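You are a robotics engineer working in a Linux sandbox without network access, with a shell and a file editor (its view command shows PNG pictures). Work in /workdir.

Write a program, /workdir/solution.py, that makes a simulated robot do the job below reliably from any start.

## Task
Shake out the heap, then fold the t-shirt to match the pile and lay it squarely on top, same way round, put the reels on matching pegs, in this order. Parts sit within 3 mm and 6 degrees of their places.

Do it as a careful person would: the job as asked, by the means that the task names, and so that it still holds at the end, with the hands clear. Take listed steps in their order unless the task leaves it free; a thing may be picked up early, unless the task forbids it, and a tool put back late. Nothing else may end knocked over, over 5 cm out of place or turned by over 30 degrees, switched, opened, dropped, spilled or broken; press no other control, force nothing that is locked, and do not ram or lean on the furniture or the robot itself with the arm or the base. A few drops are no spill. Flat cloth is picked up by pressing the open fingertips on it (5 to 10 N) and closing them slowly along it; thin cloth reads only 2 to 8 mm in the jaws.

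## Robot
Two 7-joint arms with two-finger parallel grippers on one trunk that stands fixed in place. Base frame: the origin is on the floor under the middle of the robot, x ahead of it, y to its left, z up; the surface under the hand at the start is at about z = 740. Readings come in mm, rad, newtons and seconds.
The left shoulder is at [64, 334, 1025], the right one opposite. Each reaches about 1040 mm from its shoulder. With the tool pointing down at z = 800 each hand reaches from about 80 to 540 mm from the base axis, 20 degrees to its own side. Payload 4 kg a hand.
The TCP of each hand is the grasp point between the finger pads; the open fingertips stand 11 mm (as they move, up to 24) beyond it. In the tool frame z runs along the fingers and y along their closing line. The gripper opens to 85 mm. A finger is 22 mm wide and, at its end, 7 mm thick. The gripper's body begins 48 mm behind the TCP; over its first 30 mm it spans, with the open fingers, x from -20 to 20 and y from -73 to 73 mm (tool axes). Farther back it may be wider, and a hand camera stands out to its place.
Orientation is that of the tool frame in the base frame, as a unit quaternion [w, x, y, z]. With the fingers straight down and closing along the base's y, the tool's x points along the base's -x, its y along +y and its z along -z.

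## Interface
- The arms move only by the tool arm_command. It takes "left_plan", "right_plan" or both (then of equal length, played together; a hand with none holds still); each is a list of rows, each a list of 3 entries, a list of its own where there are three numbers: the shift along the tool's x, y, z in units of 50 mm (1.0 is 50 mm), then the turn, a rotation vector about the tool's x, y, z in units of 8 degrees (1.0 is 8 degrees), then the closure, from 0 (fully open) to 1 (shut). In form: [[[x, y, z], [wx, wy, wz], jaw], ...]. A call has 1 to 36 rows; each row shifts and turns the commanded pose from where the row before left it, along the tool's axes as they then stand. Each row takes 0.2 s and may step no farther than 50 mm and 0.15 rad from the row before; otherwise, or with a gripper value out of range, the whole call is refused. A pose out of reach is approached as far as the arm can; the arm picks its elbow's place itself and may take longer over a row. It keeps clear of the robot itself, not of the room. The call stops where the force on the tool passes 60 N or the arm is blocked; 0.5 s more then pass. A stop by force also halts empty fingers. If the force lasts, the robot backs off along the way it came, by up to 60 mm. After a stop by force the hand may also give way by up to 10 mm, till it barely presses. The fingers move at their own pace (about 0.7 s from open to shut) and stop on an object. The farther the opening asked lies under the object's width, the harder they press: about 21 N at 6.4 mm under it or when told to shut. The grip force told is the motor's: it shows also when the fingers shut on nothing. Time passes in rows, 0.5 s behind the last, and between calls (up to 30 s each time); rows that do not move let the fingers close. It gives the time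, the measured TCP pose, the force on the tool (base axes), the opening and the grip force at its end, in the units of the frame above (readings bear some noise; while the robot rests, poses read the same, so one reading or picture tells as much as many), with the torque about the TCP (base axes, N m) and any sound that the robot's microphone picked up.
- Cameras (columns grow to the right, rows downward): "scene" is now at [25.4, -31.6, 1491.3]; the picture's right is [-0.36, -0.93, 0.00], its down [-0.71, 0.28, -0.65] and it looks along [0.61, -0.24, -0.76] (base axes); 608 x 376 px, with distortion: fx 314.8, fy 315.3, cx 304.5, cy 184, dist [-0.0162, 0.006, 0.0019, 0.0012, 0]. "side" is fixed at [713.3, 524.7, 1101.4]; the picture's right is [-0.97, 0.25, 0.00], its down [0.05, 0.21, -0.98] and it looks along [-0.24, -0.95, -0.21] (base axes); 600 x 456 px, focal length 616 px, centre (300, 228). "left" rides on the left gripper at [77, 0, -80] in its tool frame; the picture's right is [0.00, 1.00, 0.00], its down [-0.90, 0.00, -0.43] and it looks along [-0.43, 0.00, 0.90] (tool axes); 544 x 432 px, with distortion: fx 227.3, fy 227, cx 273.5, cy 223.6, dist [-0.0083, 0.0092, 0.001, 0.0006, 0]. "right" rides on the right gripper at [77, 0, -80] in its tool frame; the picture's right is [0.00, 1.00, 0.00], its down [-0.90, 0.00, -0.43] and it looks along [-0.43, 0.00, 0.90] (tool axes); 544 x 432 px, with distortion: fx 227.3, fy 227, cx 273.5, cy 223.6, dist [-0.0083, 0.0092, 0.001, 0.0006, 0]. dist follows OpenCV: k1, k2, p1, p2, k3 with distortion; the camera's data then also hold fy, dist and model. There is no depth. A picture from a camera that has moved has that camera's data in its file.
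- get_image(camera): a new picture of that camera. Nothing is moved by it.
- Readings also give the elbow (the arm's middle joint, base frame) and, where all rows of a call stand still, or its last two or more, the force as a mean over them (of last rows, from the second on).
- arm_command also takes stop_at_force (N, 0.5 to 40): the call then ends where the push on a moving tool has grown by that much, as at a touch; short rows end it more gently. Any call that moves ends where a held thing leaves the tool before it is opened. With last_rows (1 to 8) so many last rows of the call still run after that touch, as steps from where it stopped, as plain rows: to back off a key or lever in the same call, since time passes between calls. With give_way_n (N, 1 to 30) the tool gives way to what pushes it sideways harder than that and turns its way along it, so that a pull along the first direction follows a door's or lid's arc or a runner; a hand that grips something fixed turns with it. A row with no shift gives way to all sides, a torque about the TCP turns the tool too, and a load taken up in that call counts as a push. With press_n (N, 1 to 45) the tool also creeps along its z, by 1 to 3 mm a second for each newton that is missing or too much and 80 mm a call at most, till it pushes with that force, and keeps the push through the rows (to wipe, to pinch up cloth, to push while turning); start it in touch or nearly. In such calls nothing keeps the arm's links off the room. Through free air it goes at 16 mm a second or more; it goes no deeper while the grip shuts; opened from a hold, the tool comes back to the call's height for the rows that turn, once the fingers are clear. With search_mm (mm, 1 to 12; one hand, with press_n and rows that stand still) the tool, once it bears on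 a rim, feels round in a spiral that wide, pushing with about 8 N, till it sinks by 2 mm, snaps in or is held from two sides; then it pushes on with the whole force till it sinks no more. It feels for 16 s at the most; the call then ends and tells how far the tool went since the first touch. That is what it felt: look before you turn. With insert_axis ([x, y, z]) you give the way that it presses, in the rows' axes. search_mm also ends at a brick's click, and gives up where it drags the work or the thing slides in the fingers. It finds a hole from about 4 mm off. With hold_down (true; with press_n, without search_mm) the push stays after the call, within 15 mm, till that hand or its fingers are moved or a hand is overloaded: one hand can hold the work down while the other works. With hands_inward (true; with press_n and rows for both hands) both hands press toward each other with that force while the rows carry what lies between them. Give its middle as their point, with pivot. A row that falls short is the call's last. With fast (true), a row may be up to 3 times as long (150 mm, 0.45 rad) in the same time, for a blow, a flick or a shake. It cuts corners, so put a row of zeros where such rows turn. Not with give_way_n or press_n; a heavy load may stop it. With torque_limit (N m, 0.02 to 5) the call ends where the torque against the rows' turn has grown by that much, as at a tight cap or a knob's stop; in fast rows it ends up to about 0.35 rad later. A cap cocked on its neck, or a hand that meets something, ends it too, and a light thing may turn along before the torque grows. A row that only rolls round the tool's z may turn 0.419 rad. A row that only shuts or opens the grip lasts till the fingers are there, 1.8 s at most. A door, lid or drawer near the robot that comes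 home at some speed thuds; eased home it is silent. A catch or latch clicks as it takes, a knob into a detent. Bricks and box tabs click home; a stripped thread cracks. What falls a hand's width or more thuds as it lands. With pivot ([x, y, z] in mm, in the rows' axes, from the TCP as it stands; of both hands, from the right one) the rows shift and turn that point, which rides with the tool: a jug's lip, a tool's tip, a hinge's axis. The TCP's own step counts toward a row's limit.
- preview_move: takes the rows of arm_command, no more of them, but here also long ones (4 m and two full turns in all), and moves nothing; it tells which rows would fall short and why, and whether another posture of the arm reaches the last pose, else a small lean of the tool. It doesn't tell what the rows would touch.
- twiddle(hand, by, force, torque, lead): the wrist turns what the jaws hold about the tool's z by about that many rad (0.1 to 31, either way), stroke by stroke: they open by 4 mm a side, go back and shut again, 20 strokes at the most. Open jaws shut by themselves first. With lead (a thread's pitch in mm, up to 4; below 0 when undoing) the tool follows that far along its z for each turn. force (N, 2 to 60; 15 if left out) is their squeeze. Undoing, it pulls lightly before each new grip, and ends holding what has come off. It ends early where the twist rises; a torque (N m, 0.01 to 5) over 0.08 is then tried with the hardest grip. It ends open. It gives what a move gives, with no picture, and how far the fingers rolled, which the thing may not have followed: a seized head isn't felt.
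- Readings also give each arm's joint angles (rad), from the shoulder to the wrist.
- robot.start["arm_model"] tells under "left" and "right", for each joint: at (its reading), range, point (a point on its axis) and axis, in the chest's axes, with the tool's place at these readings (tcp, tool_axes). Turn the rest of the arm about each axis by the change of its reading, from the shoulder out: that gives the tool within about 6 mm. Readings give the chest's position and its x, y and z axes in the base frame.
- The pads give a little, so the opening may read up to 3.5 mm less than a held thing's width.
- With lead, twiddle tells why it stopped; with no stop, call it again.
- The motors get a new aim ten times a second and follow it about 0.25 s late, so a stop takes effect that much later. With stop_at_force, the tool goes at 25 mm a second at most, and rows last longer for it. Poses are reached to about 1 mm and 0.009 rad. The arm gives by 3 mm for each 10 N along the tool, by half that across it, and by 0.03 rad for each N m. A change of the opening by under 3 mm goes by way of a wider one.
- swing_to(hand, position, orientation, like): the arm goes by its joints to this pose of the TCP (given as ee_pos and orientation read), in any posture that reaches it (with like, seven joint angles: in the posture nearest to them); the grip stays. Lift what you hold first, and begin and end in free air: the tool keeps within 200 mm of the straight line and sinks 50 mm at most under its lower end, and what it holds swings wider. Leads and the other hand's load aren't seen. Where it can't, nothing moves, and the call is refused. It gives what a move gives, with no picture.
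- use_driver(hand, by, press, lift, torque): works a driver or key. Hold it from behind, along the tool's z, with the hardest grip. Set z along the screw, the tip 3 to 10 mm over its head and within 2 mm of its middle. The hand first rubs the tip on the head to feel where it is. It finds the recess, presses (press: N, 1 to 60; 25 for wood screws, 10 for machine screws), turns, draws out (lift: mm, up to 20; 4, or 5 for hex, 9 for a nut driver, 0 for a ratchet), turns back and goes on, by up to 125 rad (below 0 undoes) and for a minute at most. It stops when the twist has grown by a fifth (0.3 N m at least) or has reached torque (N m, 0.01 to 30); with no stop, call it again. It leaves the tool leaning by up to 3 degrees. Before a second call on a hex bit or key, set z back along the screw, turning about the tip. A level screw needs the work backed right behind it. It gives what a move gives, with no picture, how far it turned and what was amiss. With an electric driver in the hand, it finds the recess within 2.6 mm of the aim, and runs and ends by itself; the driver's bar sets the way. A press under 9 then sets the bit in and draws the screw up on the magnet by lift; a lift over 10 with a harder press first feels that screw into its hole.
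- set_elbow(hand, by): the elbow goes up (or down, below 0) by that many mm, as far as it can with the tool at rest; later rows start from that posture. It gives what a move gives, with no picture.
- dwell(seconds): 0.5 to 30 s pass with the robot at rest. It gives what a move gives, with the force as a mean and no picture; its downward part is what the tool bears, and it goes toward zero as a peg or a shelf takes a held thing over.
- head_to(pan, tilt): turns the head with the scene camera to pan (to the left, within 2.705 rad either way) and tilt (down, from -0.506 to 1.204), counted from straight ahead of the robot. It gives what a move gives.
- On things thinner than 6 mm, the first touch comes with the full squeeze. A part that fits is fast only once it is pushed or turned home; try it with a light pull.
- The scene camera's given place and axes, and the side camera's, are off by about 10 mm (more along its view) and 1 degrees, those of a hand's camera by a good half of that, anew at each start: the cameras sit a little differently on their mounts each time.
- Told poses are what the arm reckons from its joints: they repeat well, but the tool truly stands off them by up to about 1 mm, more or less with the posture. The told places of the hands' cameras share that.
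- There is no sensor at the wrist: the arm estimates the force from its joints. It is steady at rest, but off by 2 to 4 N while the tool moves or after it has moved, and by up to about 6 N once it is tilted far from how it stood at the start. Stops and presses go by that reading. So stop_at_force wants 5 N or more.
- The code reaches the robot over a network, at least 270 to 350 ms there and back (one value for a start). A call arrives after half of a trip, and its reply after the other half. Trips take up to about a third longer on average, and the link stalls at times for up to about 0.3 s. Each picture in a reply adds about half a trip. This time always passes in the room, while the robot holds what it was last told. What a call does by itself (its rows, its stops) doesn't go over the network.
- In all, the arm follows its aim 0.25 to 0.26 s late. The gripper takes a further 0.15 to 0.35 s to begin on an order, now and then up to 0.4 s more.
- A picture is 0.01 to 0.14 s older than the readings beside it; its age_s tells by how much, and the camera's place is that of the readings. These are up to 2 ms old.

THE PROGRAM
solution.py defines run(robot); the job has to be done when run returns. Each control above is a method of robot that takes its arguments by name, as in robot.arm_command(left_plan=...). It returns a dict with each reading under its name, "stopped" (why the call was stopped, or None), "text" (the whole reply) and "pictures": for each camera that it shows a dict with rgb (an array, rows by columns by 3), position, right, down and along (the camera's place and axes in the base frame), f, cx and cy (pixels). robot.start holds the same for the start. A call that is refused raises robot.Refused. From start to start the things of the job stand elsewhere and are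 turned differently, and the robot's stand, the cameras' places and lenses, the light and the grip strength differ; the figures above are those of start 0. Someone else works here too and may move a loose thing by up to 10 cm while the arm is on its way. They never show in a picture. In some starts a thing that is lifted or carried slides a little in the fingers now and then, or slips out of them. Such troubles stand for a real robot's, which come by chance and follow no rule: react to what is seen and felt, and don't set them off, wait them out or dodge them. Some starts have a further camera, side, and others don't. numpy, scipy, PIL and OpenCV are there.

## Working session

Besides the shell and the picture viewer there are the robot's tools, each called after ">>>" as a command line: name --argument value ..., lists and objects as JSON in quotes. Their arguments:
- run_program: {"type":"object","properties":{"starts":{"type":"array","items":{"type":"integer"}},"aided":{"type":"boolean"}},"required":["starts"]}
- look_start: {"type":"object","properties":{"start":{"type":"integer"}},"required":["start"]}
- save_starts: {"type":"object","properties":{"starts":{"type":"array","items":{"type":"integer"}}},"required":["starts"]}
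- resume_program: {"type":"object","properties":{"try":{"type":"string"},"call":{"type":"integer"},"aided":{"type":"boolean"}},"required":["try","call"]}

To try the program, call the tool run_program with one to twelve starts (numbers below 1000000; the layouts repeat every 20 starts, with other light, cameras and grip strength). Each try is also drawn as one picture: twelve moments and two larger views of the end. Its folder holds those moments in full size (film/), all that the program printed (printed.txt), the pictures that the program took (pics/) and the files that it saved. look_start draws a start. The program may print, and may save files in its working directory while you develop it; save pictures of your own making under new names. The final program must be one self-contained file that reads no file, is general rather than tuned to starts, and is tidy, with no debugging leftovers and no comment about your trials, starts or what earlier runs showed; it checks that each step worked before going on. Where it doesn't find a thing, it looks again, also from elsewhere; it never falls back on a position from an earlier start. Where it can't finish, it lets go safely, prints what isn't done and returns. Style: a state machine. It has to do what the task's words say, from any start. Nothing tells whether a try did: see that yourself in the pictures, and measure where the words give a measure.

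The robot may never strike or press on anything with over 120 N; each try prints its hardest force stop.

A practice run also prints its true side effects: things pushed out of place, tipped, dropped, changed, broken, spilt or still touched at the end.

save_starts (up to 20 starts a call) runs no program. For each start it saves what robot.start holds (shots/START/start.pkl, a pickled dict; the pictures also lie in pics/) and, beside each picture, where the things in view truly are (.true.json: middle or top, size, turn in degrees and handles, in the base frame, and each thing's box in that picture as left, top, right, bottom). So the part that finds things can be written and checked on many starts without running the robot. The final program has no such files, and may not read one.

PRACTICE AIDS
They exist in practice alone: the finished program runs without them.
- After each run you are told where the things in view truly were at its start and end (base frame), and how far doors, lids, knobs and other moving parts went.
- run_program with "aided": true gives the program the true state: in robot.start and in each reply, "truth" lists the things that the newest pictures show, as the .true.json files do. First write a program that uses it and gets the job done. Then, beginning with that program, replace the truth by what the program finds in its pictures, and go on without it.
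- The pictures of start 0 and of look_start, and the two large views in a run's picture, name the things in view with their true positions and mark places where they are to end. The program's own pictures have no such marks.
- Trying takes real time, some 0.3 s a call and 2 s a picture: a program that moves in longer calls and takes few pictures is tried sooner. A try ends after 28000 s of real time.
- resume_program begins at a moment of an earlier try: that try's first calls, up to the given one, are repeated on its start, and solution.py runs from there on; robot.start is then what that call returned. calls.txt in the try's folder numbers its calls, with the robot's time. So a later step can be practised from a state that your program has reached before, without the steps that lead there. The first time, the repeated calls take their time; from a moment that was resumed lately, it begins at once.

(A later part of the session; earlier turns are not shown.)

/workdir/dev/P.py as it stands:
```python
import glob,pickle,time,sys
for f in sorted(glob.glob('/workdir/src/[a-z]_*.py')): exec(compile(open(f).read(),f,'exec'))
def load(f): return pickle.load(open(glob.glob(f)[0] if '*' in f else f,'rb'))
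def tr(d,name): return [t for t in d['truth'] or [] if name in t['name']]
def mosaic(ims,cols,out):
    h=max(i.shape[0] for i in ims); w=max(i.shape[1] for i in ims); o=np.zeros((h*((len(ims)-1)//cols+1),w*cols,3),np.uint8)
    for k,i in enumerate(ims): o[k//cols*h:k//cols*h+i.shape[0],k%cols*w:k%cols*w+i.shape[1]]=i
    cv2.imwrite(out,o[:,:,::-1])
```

View /workdir/v/a.png

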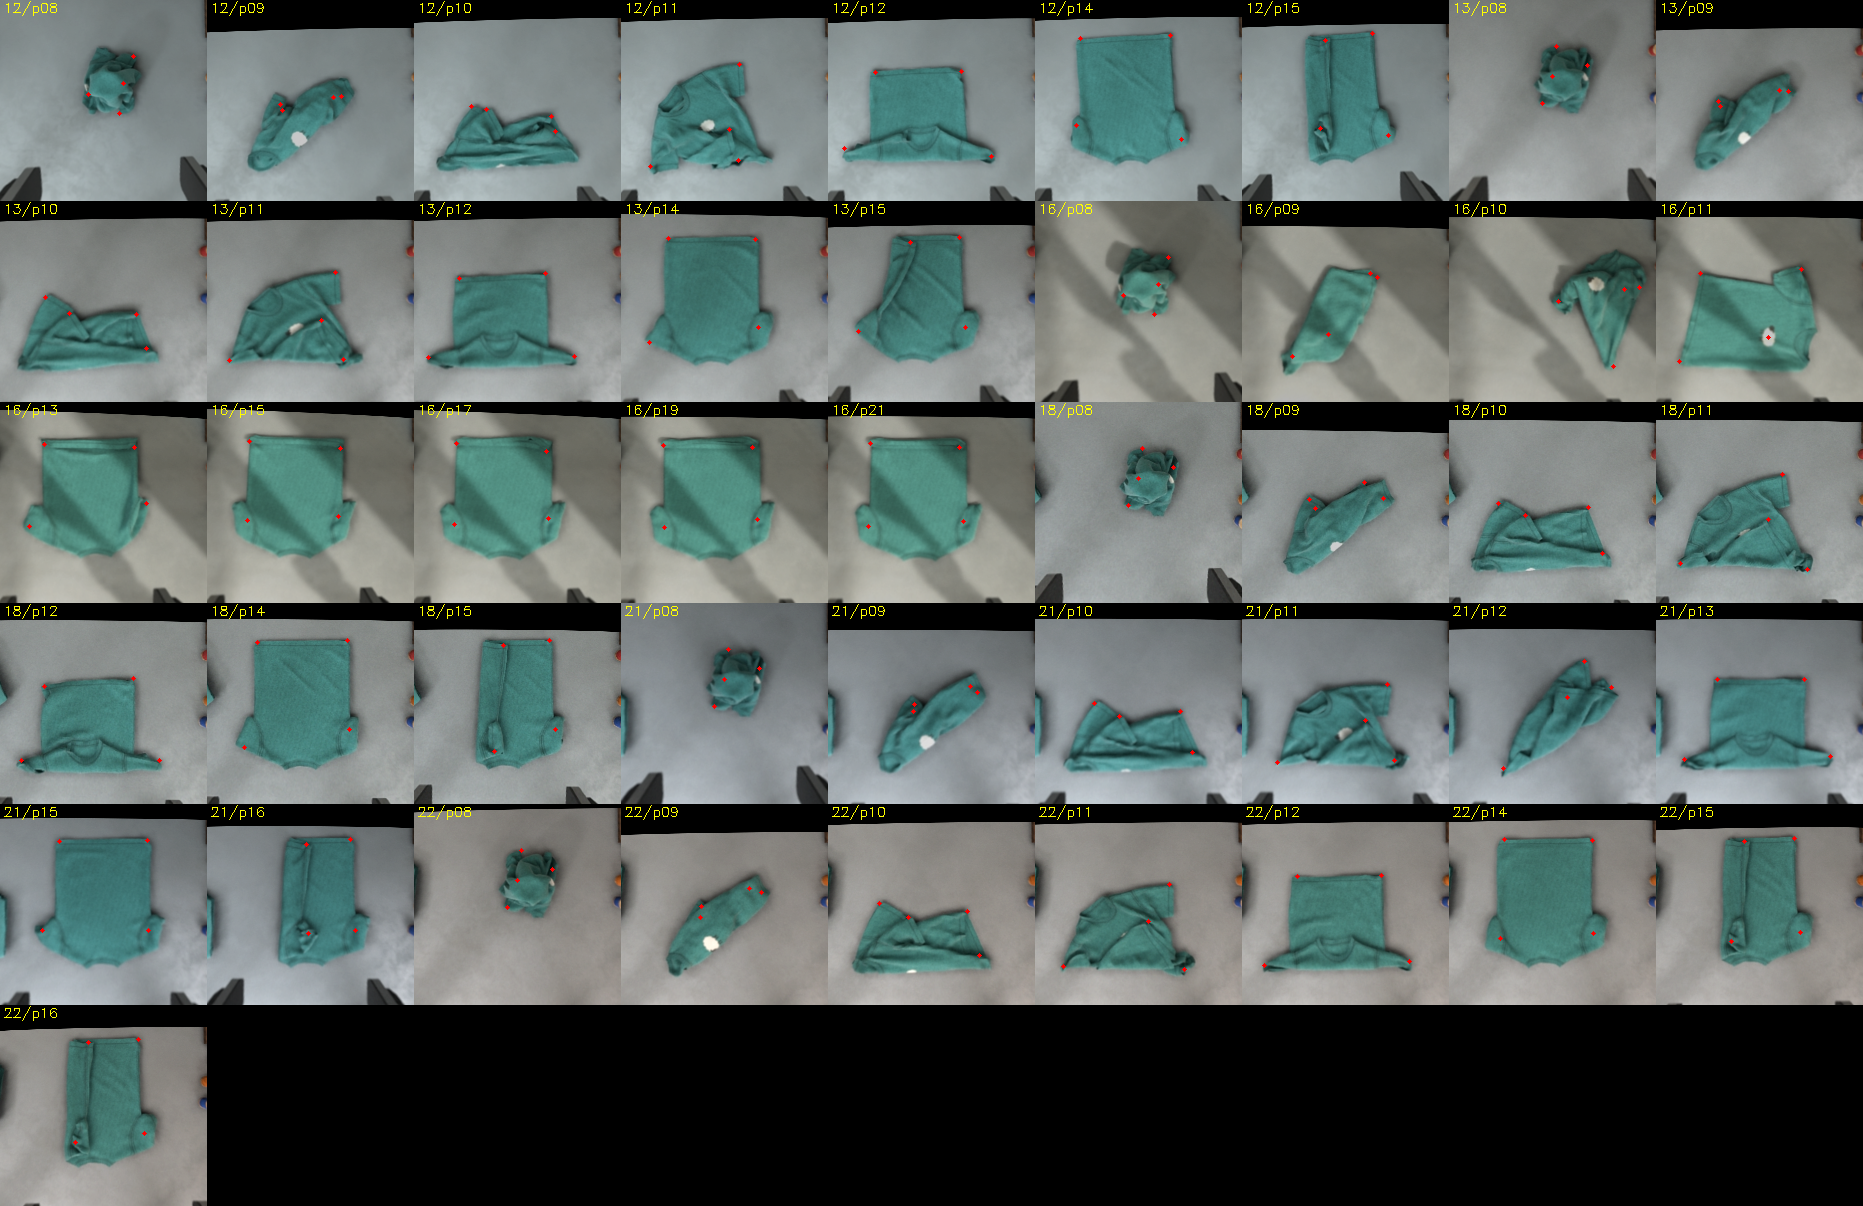

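```bash
cd /workdir; sed -n '/==STEP/,$p' runs/010_start13/log.txt | cut -c1-250 | head -11; cd dev; python3 m.py ../v/a.png 6 1.6 280:740:-300:180 $(for s in 12 13 14 15 17 19; do ls ../runs/010_start$s/p14*.pkl; done; for s in 12 13 14 15 17 19; do ls ../runs/010_start$s/p15*.pkl; done)
```

```text
==STEP
#92 t=261.0 R1116 travel<pinch r:672,84,884 w85.1 F-1,0,0 e-2  | 687,79,743 686,-182,750 420,-193,741 376,134,744 316,-51,742 o0.92 z767
#93 t=264.4 R1119 travel<pinch l:387,141,884 w40.0 F3,0,-2 e2  | 687,79,743 686,-182,750 420,-193,741 376,134,744 316,-51,742 o0.92 z767
#94 t=266.6 R1125 pinch<fold_side l:389,143,787 w36.1 F3,2,0 e2 r:672,85,785 w36.4 F0,-1,-1 e-3  | 687,79,743 686,-182,750 420,-193,741 376,134,744 316,-51,742 o0.92 z767
#95 t=268.8 R1137 pinch<fold_side l:388,143,768 w36.1 F-1,0,1 e1 stopped in row 3 (left hand): F by as much as was asked; the c | 687,79,743 686,-182,750 420,-193,741 375,134,741 316,-51,742 o0.92 z767
#96 t=270.9 R1154 pinch<fold_side r:672,84,766 w36.4 F1,-2,2 e-2 stopped in row 3 (right hand): F by as much as was asked; the  | 687,78,742 686,-182,750 420,-193,741 375,134,741 316,-51,742 o0.92 z767
#97 t=272.4 R1164 pinch<fold_side l:388,142,769 w0.0 F1,0,1 e1 r:672,84,767 w2.5 F0,1,1 e-2  | 688,86,742 691,-174,748 422,-192,741 375,141,741 320,-42,742 o0.92 z766
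#98 t=275.3 R1187 carry<fold_side l:374,-58,777 w0.0 F0,-1,-2 e-9 r:666,-43,778 w2.0 F-1,-3,-1 e-25  | 681,-27,757 691,-174,748 422,-192,741 411,129,743 323,-39,742 o0.79 z777
#99 t=277.0 R1198 set_opening<release l:374,-58,777 w26.0 F0,-1,-3 e-9 r:667,-44,778 w26.3 F0,-2,-1 e-25  | 677,-27,754 691,-174,748 422,-192,741 410,130,743 323,-39,742 o0.79 z775
#100 t=279.7 R1205 release<fold_side l:372,-79,977 w26.0 F0,0,-4 e-9 r:666,-64,976 w26.3 F-1,-2,0 e-22  | 677,-28,751 691,-174,748 422,-192,741 410,130,743 323,-39,742 o0.79 z775
#101 t=284.7 R1209 travel<rest l:440,470,984 w26.0 F2,-3,-2 e1  | 677,-28,751 691,-174,748 422,-192,741 410,130,743 323,-39,742 o0.79 z775
```

View /workdir/v/a.png

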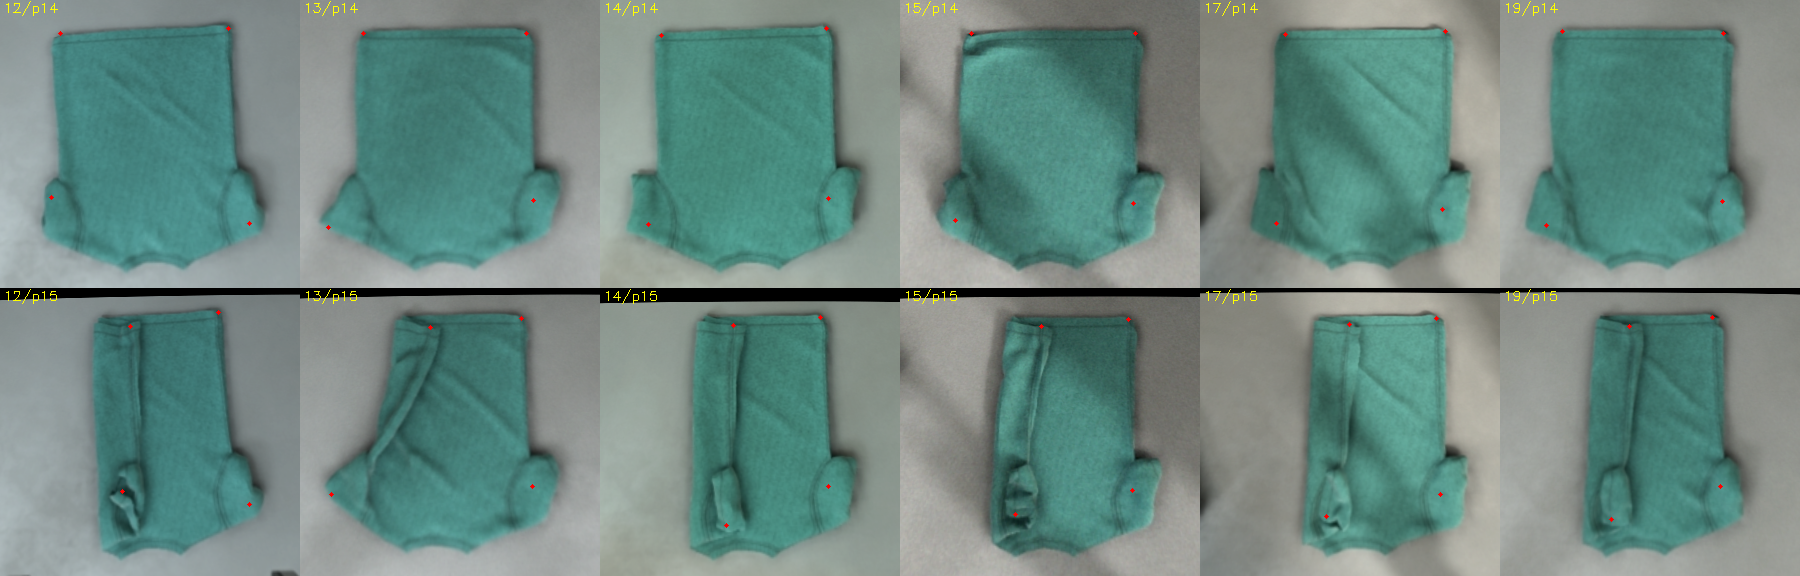

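```bash
cd /workdir; wc -l src/*.py dev/*.py; cat src/a_motion.py
```

```text
  305 src/a_motion.py
  212 src/b_vision.py
  168 src/c_cloth.py
   45 src/d_eyes.py
  273 src/e_shirt.py
  136 src/f_reels.py
    8 dev/P.py
   14 dev/calib_all.py
   56 dev/exp10.py
  130 dev/exp8.py
   14 dev/exp9.py
   22 dev/fake.py
   39 dev/hooks.py
  156 dev/lib.py
   16 dev/m.py
   17 dev/mont.py
   23 dev/show.py
   34 dev/t.py
 1668 total
import functools
import itertools

import cv2
import numpy as np
from scipy.ndimage import binary_fill_holes, map_coordinates, maximum_filter1d
from scipy.optimize import least_squares
from scipy.spatial import cKDTree
from scipy.spatial.transform import Rotation

# Millimetres and degrees in the base frame, unless said otherwise.
LEFT, RIGHT = "left", "right"
HANDS = (LEFT, RIGHT)
TABLE = 740.0
SHOULDER = {LEFT: np.array([60.0, 330.0, 1025.0]), RIGHT: np.array([60.0, -330.0, 1025.0])}
UPPER_ARM, FOREARM, WRIST_TO_TIP = 421.0, 314.0, 334.0
TCP_TO_TIP = 24.3
FULL_OPENING = 85.0
REST = {LEFT: (440.0, 470.0, 960.0), RIGHT: (450.0, -450.0, 960.0)}
WALL_Y = -670.0
TOOL_DOWN = Rotation.from_euler("x", 180, degrees=True)

# Balls (x, y, z from the fingertips in tool axes, radius) that cover a hand.
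HAND_BALLS = np.array([
    (0, 14, -20, 16), (0, -14, -20, 16), (0, 34, -68, 26), (0, -34, -68, 26), (0, 26, -108, 38),
    (0, -26, -108, 38), (0, 0, -160, 48), (77, 0, -122, 40), (-35, 0, -175, 40), (55, 0, -190, 42),
    (0, 0, -225, 48), (0, 0, -280, 50), (0, 0, -334, 56)], float)
TRUNK_BALLS = np.array([(0, 0, z, 125) for z in (800, 920, 1040, 1160, 1280, 1400, 1500)], float)

# Paces as (mm, rad) for each row.
GENTLE, BRISK, FAST = (48.0, 0.145), (80.0, 0.26), (130.0, 0.40)


class Setback(Exception):
    """A step did not have its effect."""


def vec(*values):
    return np.hstack(values).astype(float)


def unit(v):
    return v / (np.linalg.norm(v, axis=-1, keepdims=True) + 1e-9)


def length(v):
    return np.linalg.norm(v, axis=-1)


def bearing(v):
    return np.degrees(np.arctan2(v[..., 1], v[..., 0]))


def towards(angle):
    a = np.radians(angle)
    return np.stack([np.cos(a), np.sin(a)], -1)


def wrap(angle, period=360.0):
    return (angle + period / 2) % period - period / 2


def turned(points, angle):
    c, s = towards(angle)
    return np.asarray(points, float) @ np.array([[c, s], [-s, c]])


# ---------------------------------------------------------------------------------------------
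# Arms. A pose is (x, y, z, lean x, lean y, yaw): the place of the shut fingertips, how far and
# which way the fingers point off the vertical, and the side that the hand's camera is on.
# ---------------------------------------------------------------------------------------------

def rotation_of(pose):
    a = np.radians(pose[..., 3:])
    swing = np.stack([a[..., 1], -a[..., 0], 0 * a[..., 0]], -1)
    return Rotation.from_rotvec(swing) * Rotation.from_rotvec(a[..., 2:] * [0, 0, 1]) * TOOL_DOWN


def arm_bearing(hand, pose):
    return bearing(pose[..., :3] - WRIST_TO_TIP * rotation_of(pose).apply([0, 0, 1]) - SHOULDER[hand])


def unwound(hand, pose):
    """The same pose with its yaw counted the way the wrist's roll joint reaches it."""
    middle = arm_bearing(hand, pose)
    return vec(pose[:5], middle + wrap(pose[5] - middle))


def tip_rise(opening):
    """How far the fingertips draw back when they open this wide."""
    return 56 * (1 - np.sqrt(1 - (max(opening / 2 - 6.2, 0) / 56) ** 2))


def arm_shape(hand, poses):
    """For each pose, the balls that cover the arm and a cost that grows near the arm's limits."""
    axes = rotation_of(poses).as_matrix()
    centres = poses[:, None, :3] + np.einsum("nij,kj->nki", axes, HAND_BALLS[:, :3])
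    wrist, shoulder = centres[:, -1], SHOULDER[hand]
    span = length(wrist - shoulder)
    along = unit(wrist - shoulder)
    upward = unit(vec(0, 0, 1) - along * along[:, 2:])
    run = np.clip((span ** 2 + UPPER_ARM ** 2 - FOREARM ** 2) / (2 * span), -UPPER_ARM, UPPER_ARM)
    elbow = shoulder + along * run[:, None] + upward * np.sqrt(UPPER_ARM ** 2 - run ** 2)[:, None]
    links = [wrist + (elbow - wrist) * t for t in (0.25, 0.5, 0.75, 1)] + [(elbow + shoulder) / 2]
    radii = vec(HAND_BALLS[:, 3], np.full(len(links), 54))
    centres = np.concatenate([centres, np.stack(links, 1)], 1)
    balls = np.concatenate([centres, np.broadcast_to(radii[:, None], centres.shape[:2] + (1,))], -1)

    bend = np.degrees(np.arccos(np.clip(np.sum(unit(wrist - elbow) * axes[:, :, 2], -1), -1, 1)))
    roll = np.abs(poses[:, 5] - bearing(along))
    elbow_ahead = np.sum((elbow - shoulder)[:, :2] * unit(along[:, :2]), -1)
    lowest, rightmost = ((balls[:, 4:, k] - balls[:, 4:, 3]).min(1) for k in (2, 1))
    excess = [(span - 708) / 2, (320 - span) / 8, (bend - 104) / 2, (roll - 140) / 4, (100 - elbow_ahead) / 25,
              (TABLE + 35 - lowest) / 3, (WALL_Y - rightmost) / 3, (15 - clearance(balls, TRUNK_BALLS)) / 6]
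    return balls, sum(np.maximum(e, 0) ** 2 for e in excess)


def joint_angles(hand, pose):
    """The posture with the elbow up that reaches this pose (rad); the right arm mirrors the left."""
    rotation = rotation_of(pose)
    wrist = pose[:3] - WRIST_TO_TIP * rotation.apply([0, 0, 1]) - SHOULDER[hand]
    elbow = np.arccos(np.clip((wrist @ wrist - UPPER_ARM ** 2 - FOREARM ** 2) / (2 * UPPER_ARM * FOREARM), -1, 1))
    pan = np.arctan2(wrist[1], wrist[0])
    lift = np.arctan2(length(wrist[:2]), wrist[2]) - np.arctan2(FOREARM * np.sin(elbow),
                                                                UPPER_ARM + FOREARM * np.cos(elbow))
    forearm = Rotation.from_euler("ZY", [pan, lift + elbow])
    twist, bend, roll = (forearm.inv() * rotation * Rotation.from_euler("z", np.pi)).as_euler("ZYZ")
    if abs(twist) > 2.0:
        twist, bend, roll = wrap(twist + np.pi, 2 * np.pi), -bend, wrap(roll + np.pi, 2 * np.pi)
    side = 1 if hand == LEFT else -1
    return [float(q) for q in (-side * pan, lift, 0, elbow, side * twist, bend, side * roll)]


def clearance(balls, others):
    gaps = length(balls[:, :, None, :3] - others[:, :3]) - balls[:, :, None, 3] - others[:, 3]
    return gaps.min((1, 2))


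FREE_LEANS = np.vstack([np.zeros((1, 2))] + [
    tilt * towards(np.arange(0, 360, 20.0)) for tilt in (7, 14, 21, 28, 36, 44, 52, 62, 74)])


def settle(aims, level=False, before=None, beside=None):
    """Leans the aimed poses as little as reach and the room between the arms allow.

    With level, one fingertip is not readily raised over the other. beside is the pose of a hand that
    stays where it is. Returns the poses and their cost."""
    options = {}
    for hand, aim in aims.items():
        leans = np.vstack([aim[3:5], FREE_LEANS, np.arange(-56, 57, 4.0)[:, None] * towards(aim[5])])
        poses = np.tile(aim, (len(leans), 1))
        poses[:, 3:5] = leans
        balls, cost = arm_shape(hand, poses)
        cost += (length(leans - aim[3:5]) / 20) ** 2 + level * ((leans - aim[3:5]) @ towards(aim[5] + 90) / 4) ** 2
        if before:
            cost += (length(leans - before[hand][3:5]) / 40) ** 2
        options[hand] = poses, balls, cost
    for hand, pose in (beside or {}).items():
        options[hand] = pose[None], arm_shape(hand, pose[None])[0], np.zeros(1)
    picks = {hand: np.argmin(option[2]) for hand, option in options.items()}
    crowding = 0.0
    if len(options) == 2:
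        for hand, other in [HANDS, HANDS[::-1]] * 2:
            gap = clearance(options[hand][1], options[other][1][picks[other]])
            crowded = (np.maximum(40 - gap, 0) / 12) ** 2 + (np.maximum(15 - gap, 0) / 3) ** 2
            picks[hand] = np.argmin(options[hand][2] + crowded)
            crowding = crowded[picks[hand]]
    poses = {hand: options[hand][0][picks[hand]] for hand in aims}
    return poses, crowding + sum(options[hand][2][picks[hand]] for hand in aims)


def reach_for(hand, place, yaw=None, lean=(0, 0), beside=None):
    """A pose of one hand at this place; the camera faces outward unless a yaw is given."""
    place = np.asarray(place, float)
    aim = vec(place, lean, bearing(place - SHOULDER[hand]) if yaw is None else yaw)
    return settle({hand: unwound(hand, aim)}, beside=beside)[0][hand]


def vantage(hand, target, distance, yaws=None, lean=(0, 0), beside=None):
    """A pose that points the fingers at the target from this far, so the hand's camera has it in view."""
    outward = bearing(target - SHOULDER[hand])
    yaws = outward + np.arange(-120, 121, 30) if yaws is None else yaws
    poses = np.array([vec(target, tilt, outward + wrap(yaw - outward))
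                      for tilt in np.vstack([lean, FREE_LEANS]) for yaw in yaws])
    poses[:, :3] -= distance * rotation_of(poses).apply([0, 0, 1])
    balls, cost = arm_shape(hand, poses)
    cost += (length(poses[:, 3:5] - lean) / 15) ** 2 + ((poses[:, 5] - outward) / 200) ** 2
    for other, pose in (beside or {}).items():
        cost += (np.maximum(50 - clearance(balls, arm_shape(other, pose[None])[0][0]), 0) / 6) ** 2
    return poses[np.argmin(cost)]


def plan_grips(paths, closings, hands=None, level=True):
    """Chooses a hand and a yaw for each path; returns the poses along the paths and their cost.

    A path's rows are poses whose yaw counts from the grip, which closes along the given bearing."""
    plans = []
    for order in [hands] if hands else itertools.permutations(HANDS, len(paths)):
        for sides in itertools.product((90, -90), repeat=len(paths)):
            yaws = [unwound(hand, vec(path[0][:5], closing + side))[5]
                    for hand, path, closing, side in zip(order, paths, closings, sides)]
            stops, total = [], 0.0
            for row in zip(*paths):
                aims = {hand: pose + vec(0, 0, 0, 0, 0, yaw) for hand, pose, yaw in zip(order, row, yaws)}
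                poses, cost = settle(aims, level and not stops, stops[-1] if stops else None)
                stops.append(poses)
                total += cost
            plans.append((stops, total))
    return min(plans, key=lambda plan: plan[1])


def shifted(poses, *shift):
    return {hand: pose + vec(*shift, 0, 0, 0) for hand, pose in poses.items()}


class Arms:
    """Moves the hands through poses and keeps the latest readings."""

    def __init__(self, robot):
        self.robot = robot
        self.readings = robot.start
        self.opening = {h: 0.0 if self.width(h) < 12 else self.width(h) for h in HANDS}

    def width(self, hand):
        return self.readings[hand + "_grip_width"]

    def force(self, hand):
        return np.array(self.readings[hand + "_contact_force"], float)

    def rotation(self, hand):
        w, x, y, z = self.readings[hand + "_orientation"]
        return Rotation.from_quat([x, y, z, w])

    def pose(self, hand):
        rotation = self.rotation(hand)
        fingers = rotation.apply([0, 0, 1])
        lean = unit(fingers[:2]) * np.degrees(np.arctan2(length(fingers[:2]), -fingers[2]))
        twist = TOOL_DOWN * rotation_of(vec(0, 0, 0, lean, 0)).inv() * rotation
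        tip = self.readings[hand + "_ee_pos"] + TCP_TO_TIP * fingers
        return unwound(hand, vec(tip, lean, bearing(twist.apply([1, 0, 0]))))

    def poses(self, hands=HANDS):
        return {hand: self.pose(hand) for hand in hands}

    def move(self, *stops, pace=GENTLE, **options):
        """Goes through the stops and returns why it ended early, if it did.

        A stop maps hands to poses. It may also hold "open" (mm, for the hands that it names),
        "rows" (the least number of rows) and its own "pace"."""
        hands = [h for h in HANDS if any(h in stop for stop in stops)]
        last, plans = self.poses(hands), {hand: [] for hand in hands}
        for stop in stops:
            goal = {h: last[h] if stop.get(h) is None else unwound(h, stop[h]) for h in hands}
            self.opening.update({h: stop["open"] for h in hands if h in stop and "open" in stop})
            for count in itertools.count(stop.get("rows", 1)):
                steps = {h: self._steps(last[h], goal[h], count) for h in hands}
                step, turn = stop.get("pace", pace)
                if all(length(s).max() <= step and length(t).max() <= turn for s, t in steps.values()):
                    break
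            for hand, (shifts, turns) in steps.items():
                closure = float(np.clip(1 - self.opening[hand] / FULL_OPENING, 0, 1))
                plans[hand] += [[(s / 50).tolist(), (np.degrees(t) / 8).tolist(), closure]
                                for s, t in zip(shifts, turns)]
            last = goal
        if any(stop.get("pace", pace)[0] > GENTLE[0] for stop in stops):
            options["fast"] = True
        for first in range(0, len(plans[hands[0]]), 36):
            rows = {hand + "_plan": plan[first:first + 36] for hand, plan in plans.items()}
            self.readings = self.robot.arm_command(**rows, **options)
            if self.readings["stopped"]:
                return self.readings["stopped"]
        if any(length(self.pose(h)[:3] - last[h][:3]) > 15 for h in hands) and "press_n" not in options:
            return "a hand fell short of its aim"
        return None

    @staticmethod
    def _steps(start, goal, count):
        poses = np.linspace(start, goal, count + 1)
        rotations = rotation_of(poses)
        tcp = poses[:, :3] - TCP_TO_TIP * rotations.apply([0, 0, 1])
        back = rotations[:-1].inv()
        return back.apply(np.diff(tcp, axis=0)), (back * rotations[1:]).as_rotvec()

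    def travel(self, hand, pose):
        """Takes a hand through free air to a pose, where the arm then stands with its elbow up."""
        rotation = rotation_of(pose)
        x, y, z, w = rotation.as_quat().tolist()
        tcp = pose[:3] - TCP_TO_TIP * rotation.apply([0, 0, 1])
        try:
            self.readings = self.robot.swing_to(hand=hand, position=tcp.tolist(), orientation=[w, x, y, z],
                                                like=joint_angles(hand, pose))
        except self.robot.Refused:
            self.move({hand: pose}, pace=BRISK)
        return length(self.pose(hand)[:3] - pose[:3]) < 10

    def rest(self, *hands):
        for hand in hands:
            if length(self.pose(hand)[:3] - REST[hand]) > 20:
                self.travel(hand, reach_for(hand, REST[hand]))

    def set_opening(self, hands, opening):
        self.move({**dict.fromkeys(hands), "open": opening})

    def turn_head(self, pan, tilt):
        self.readings = self.robot.head_to(pan=pan, tilt=tilt)
```

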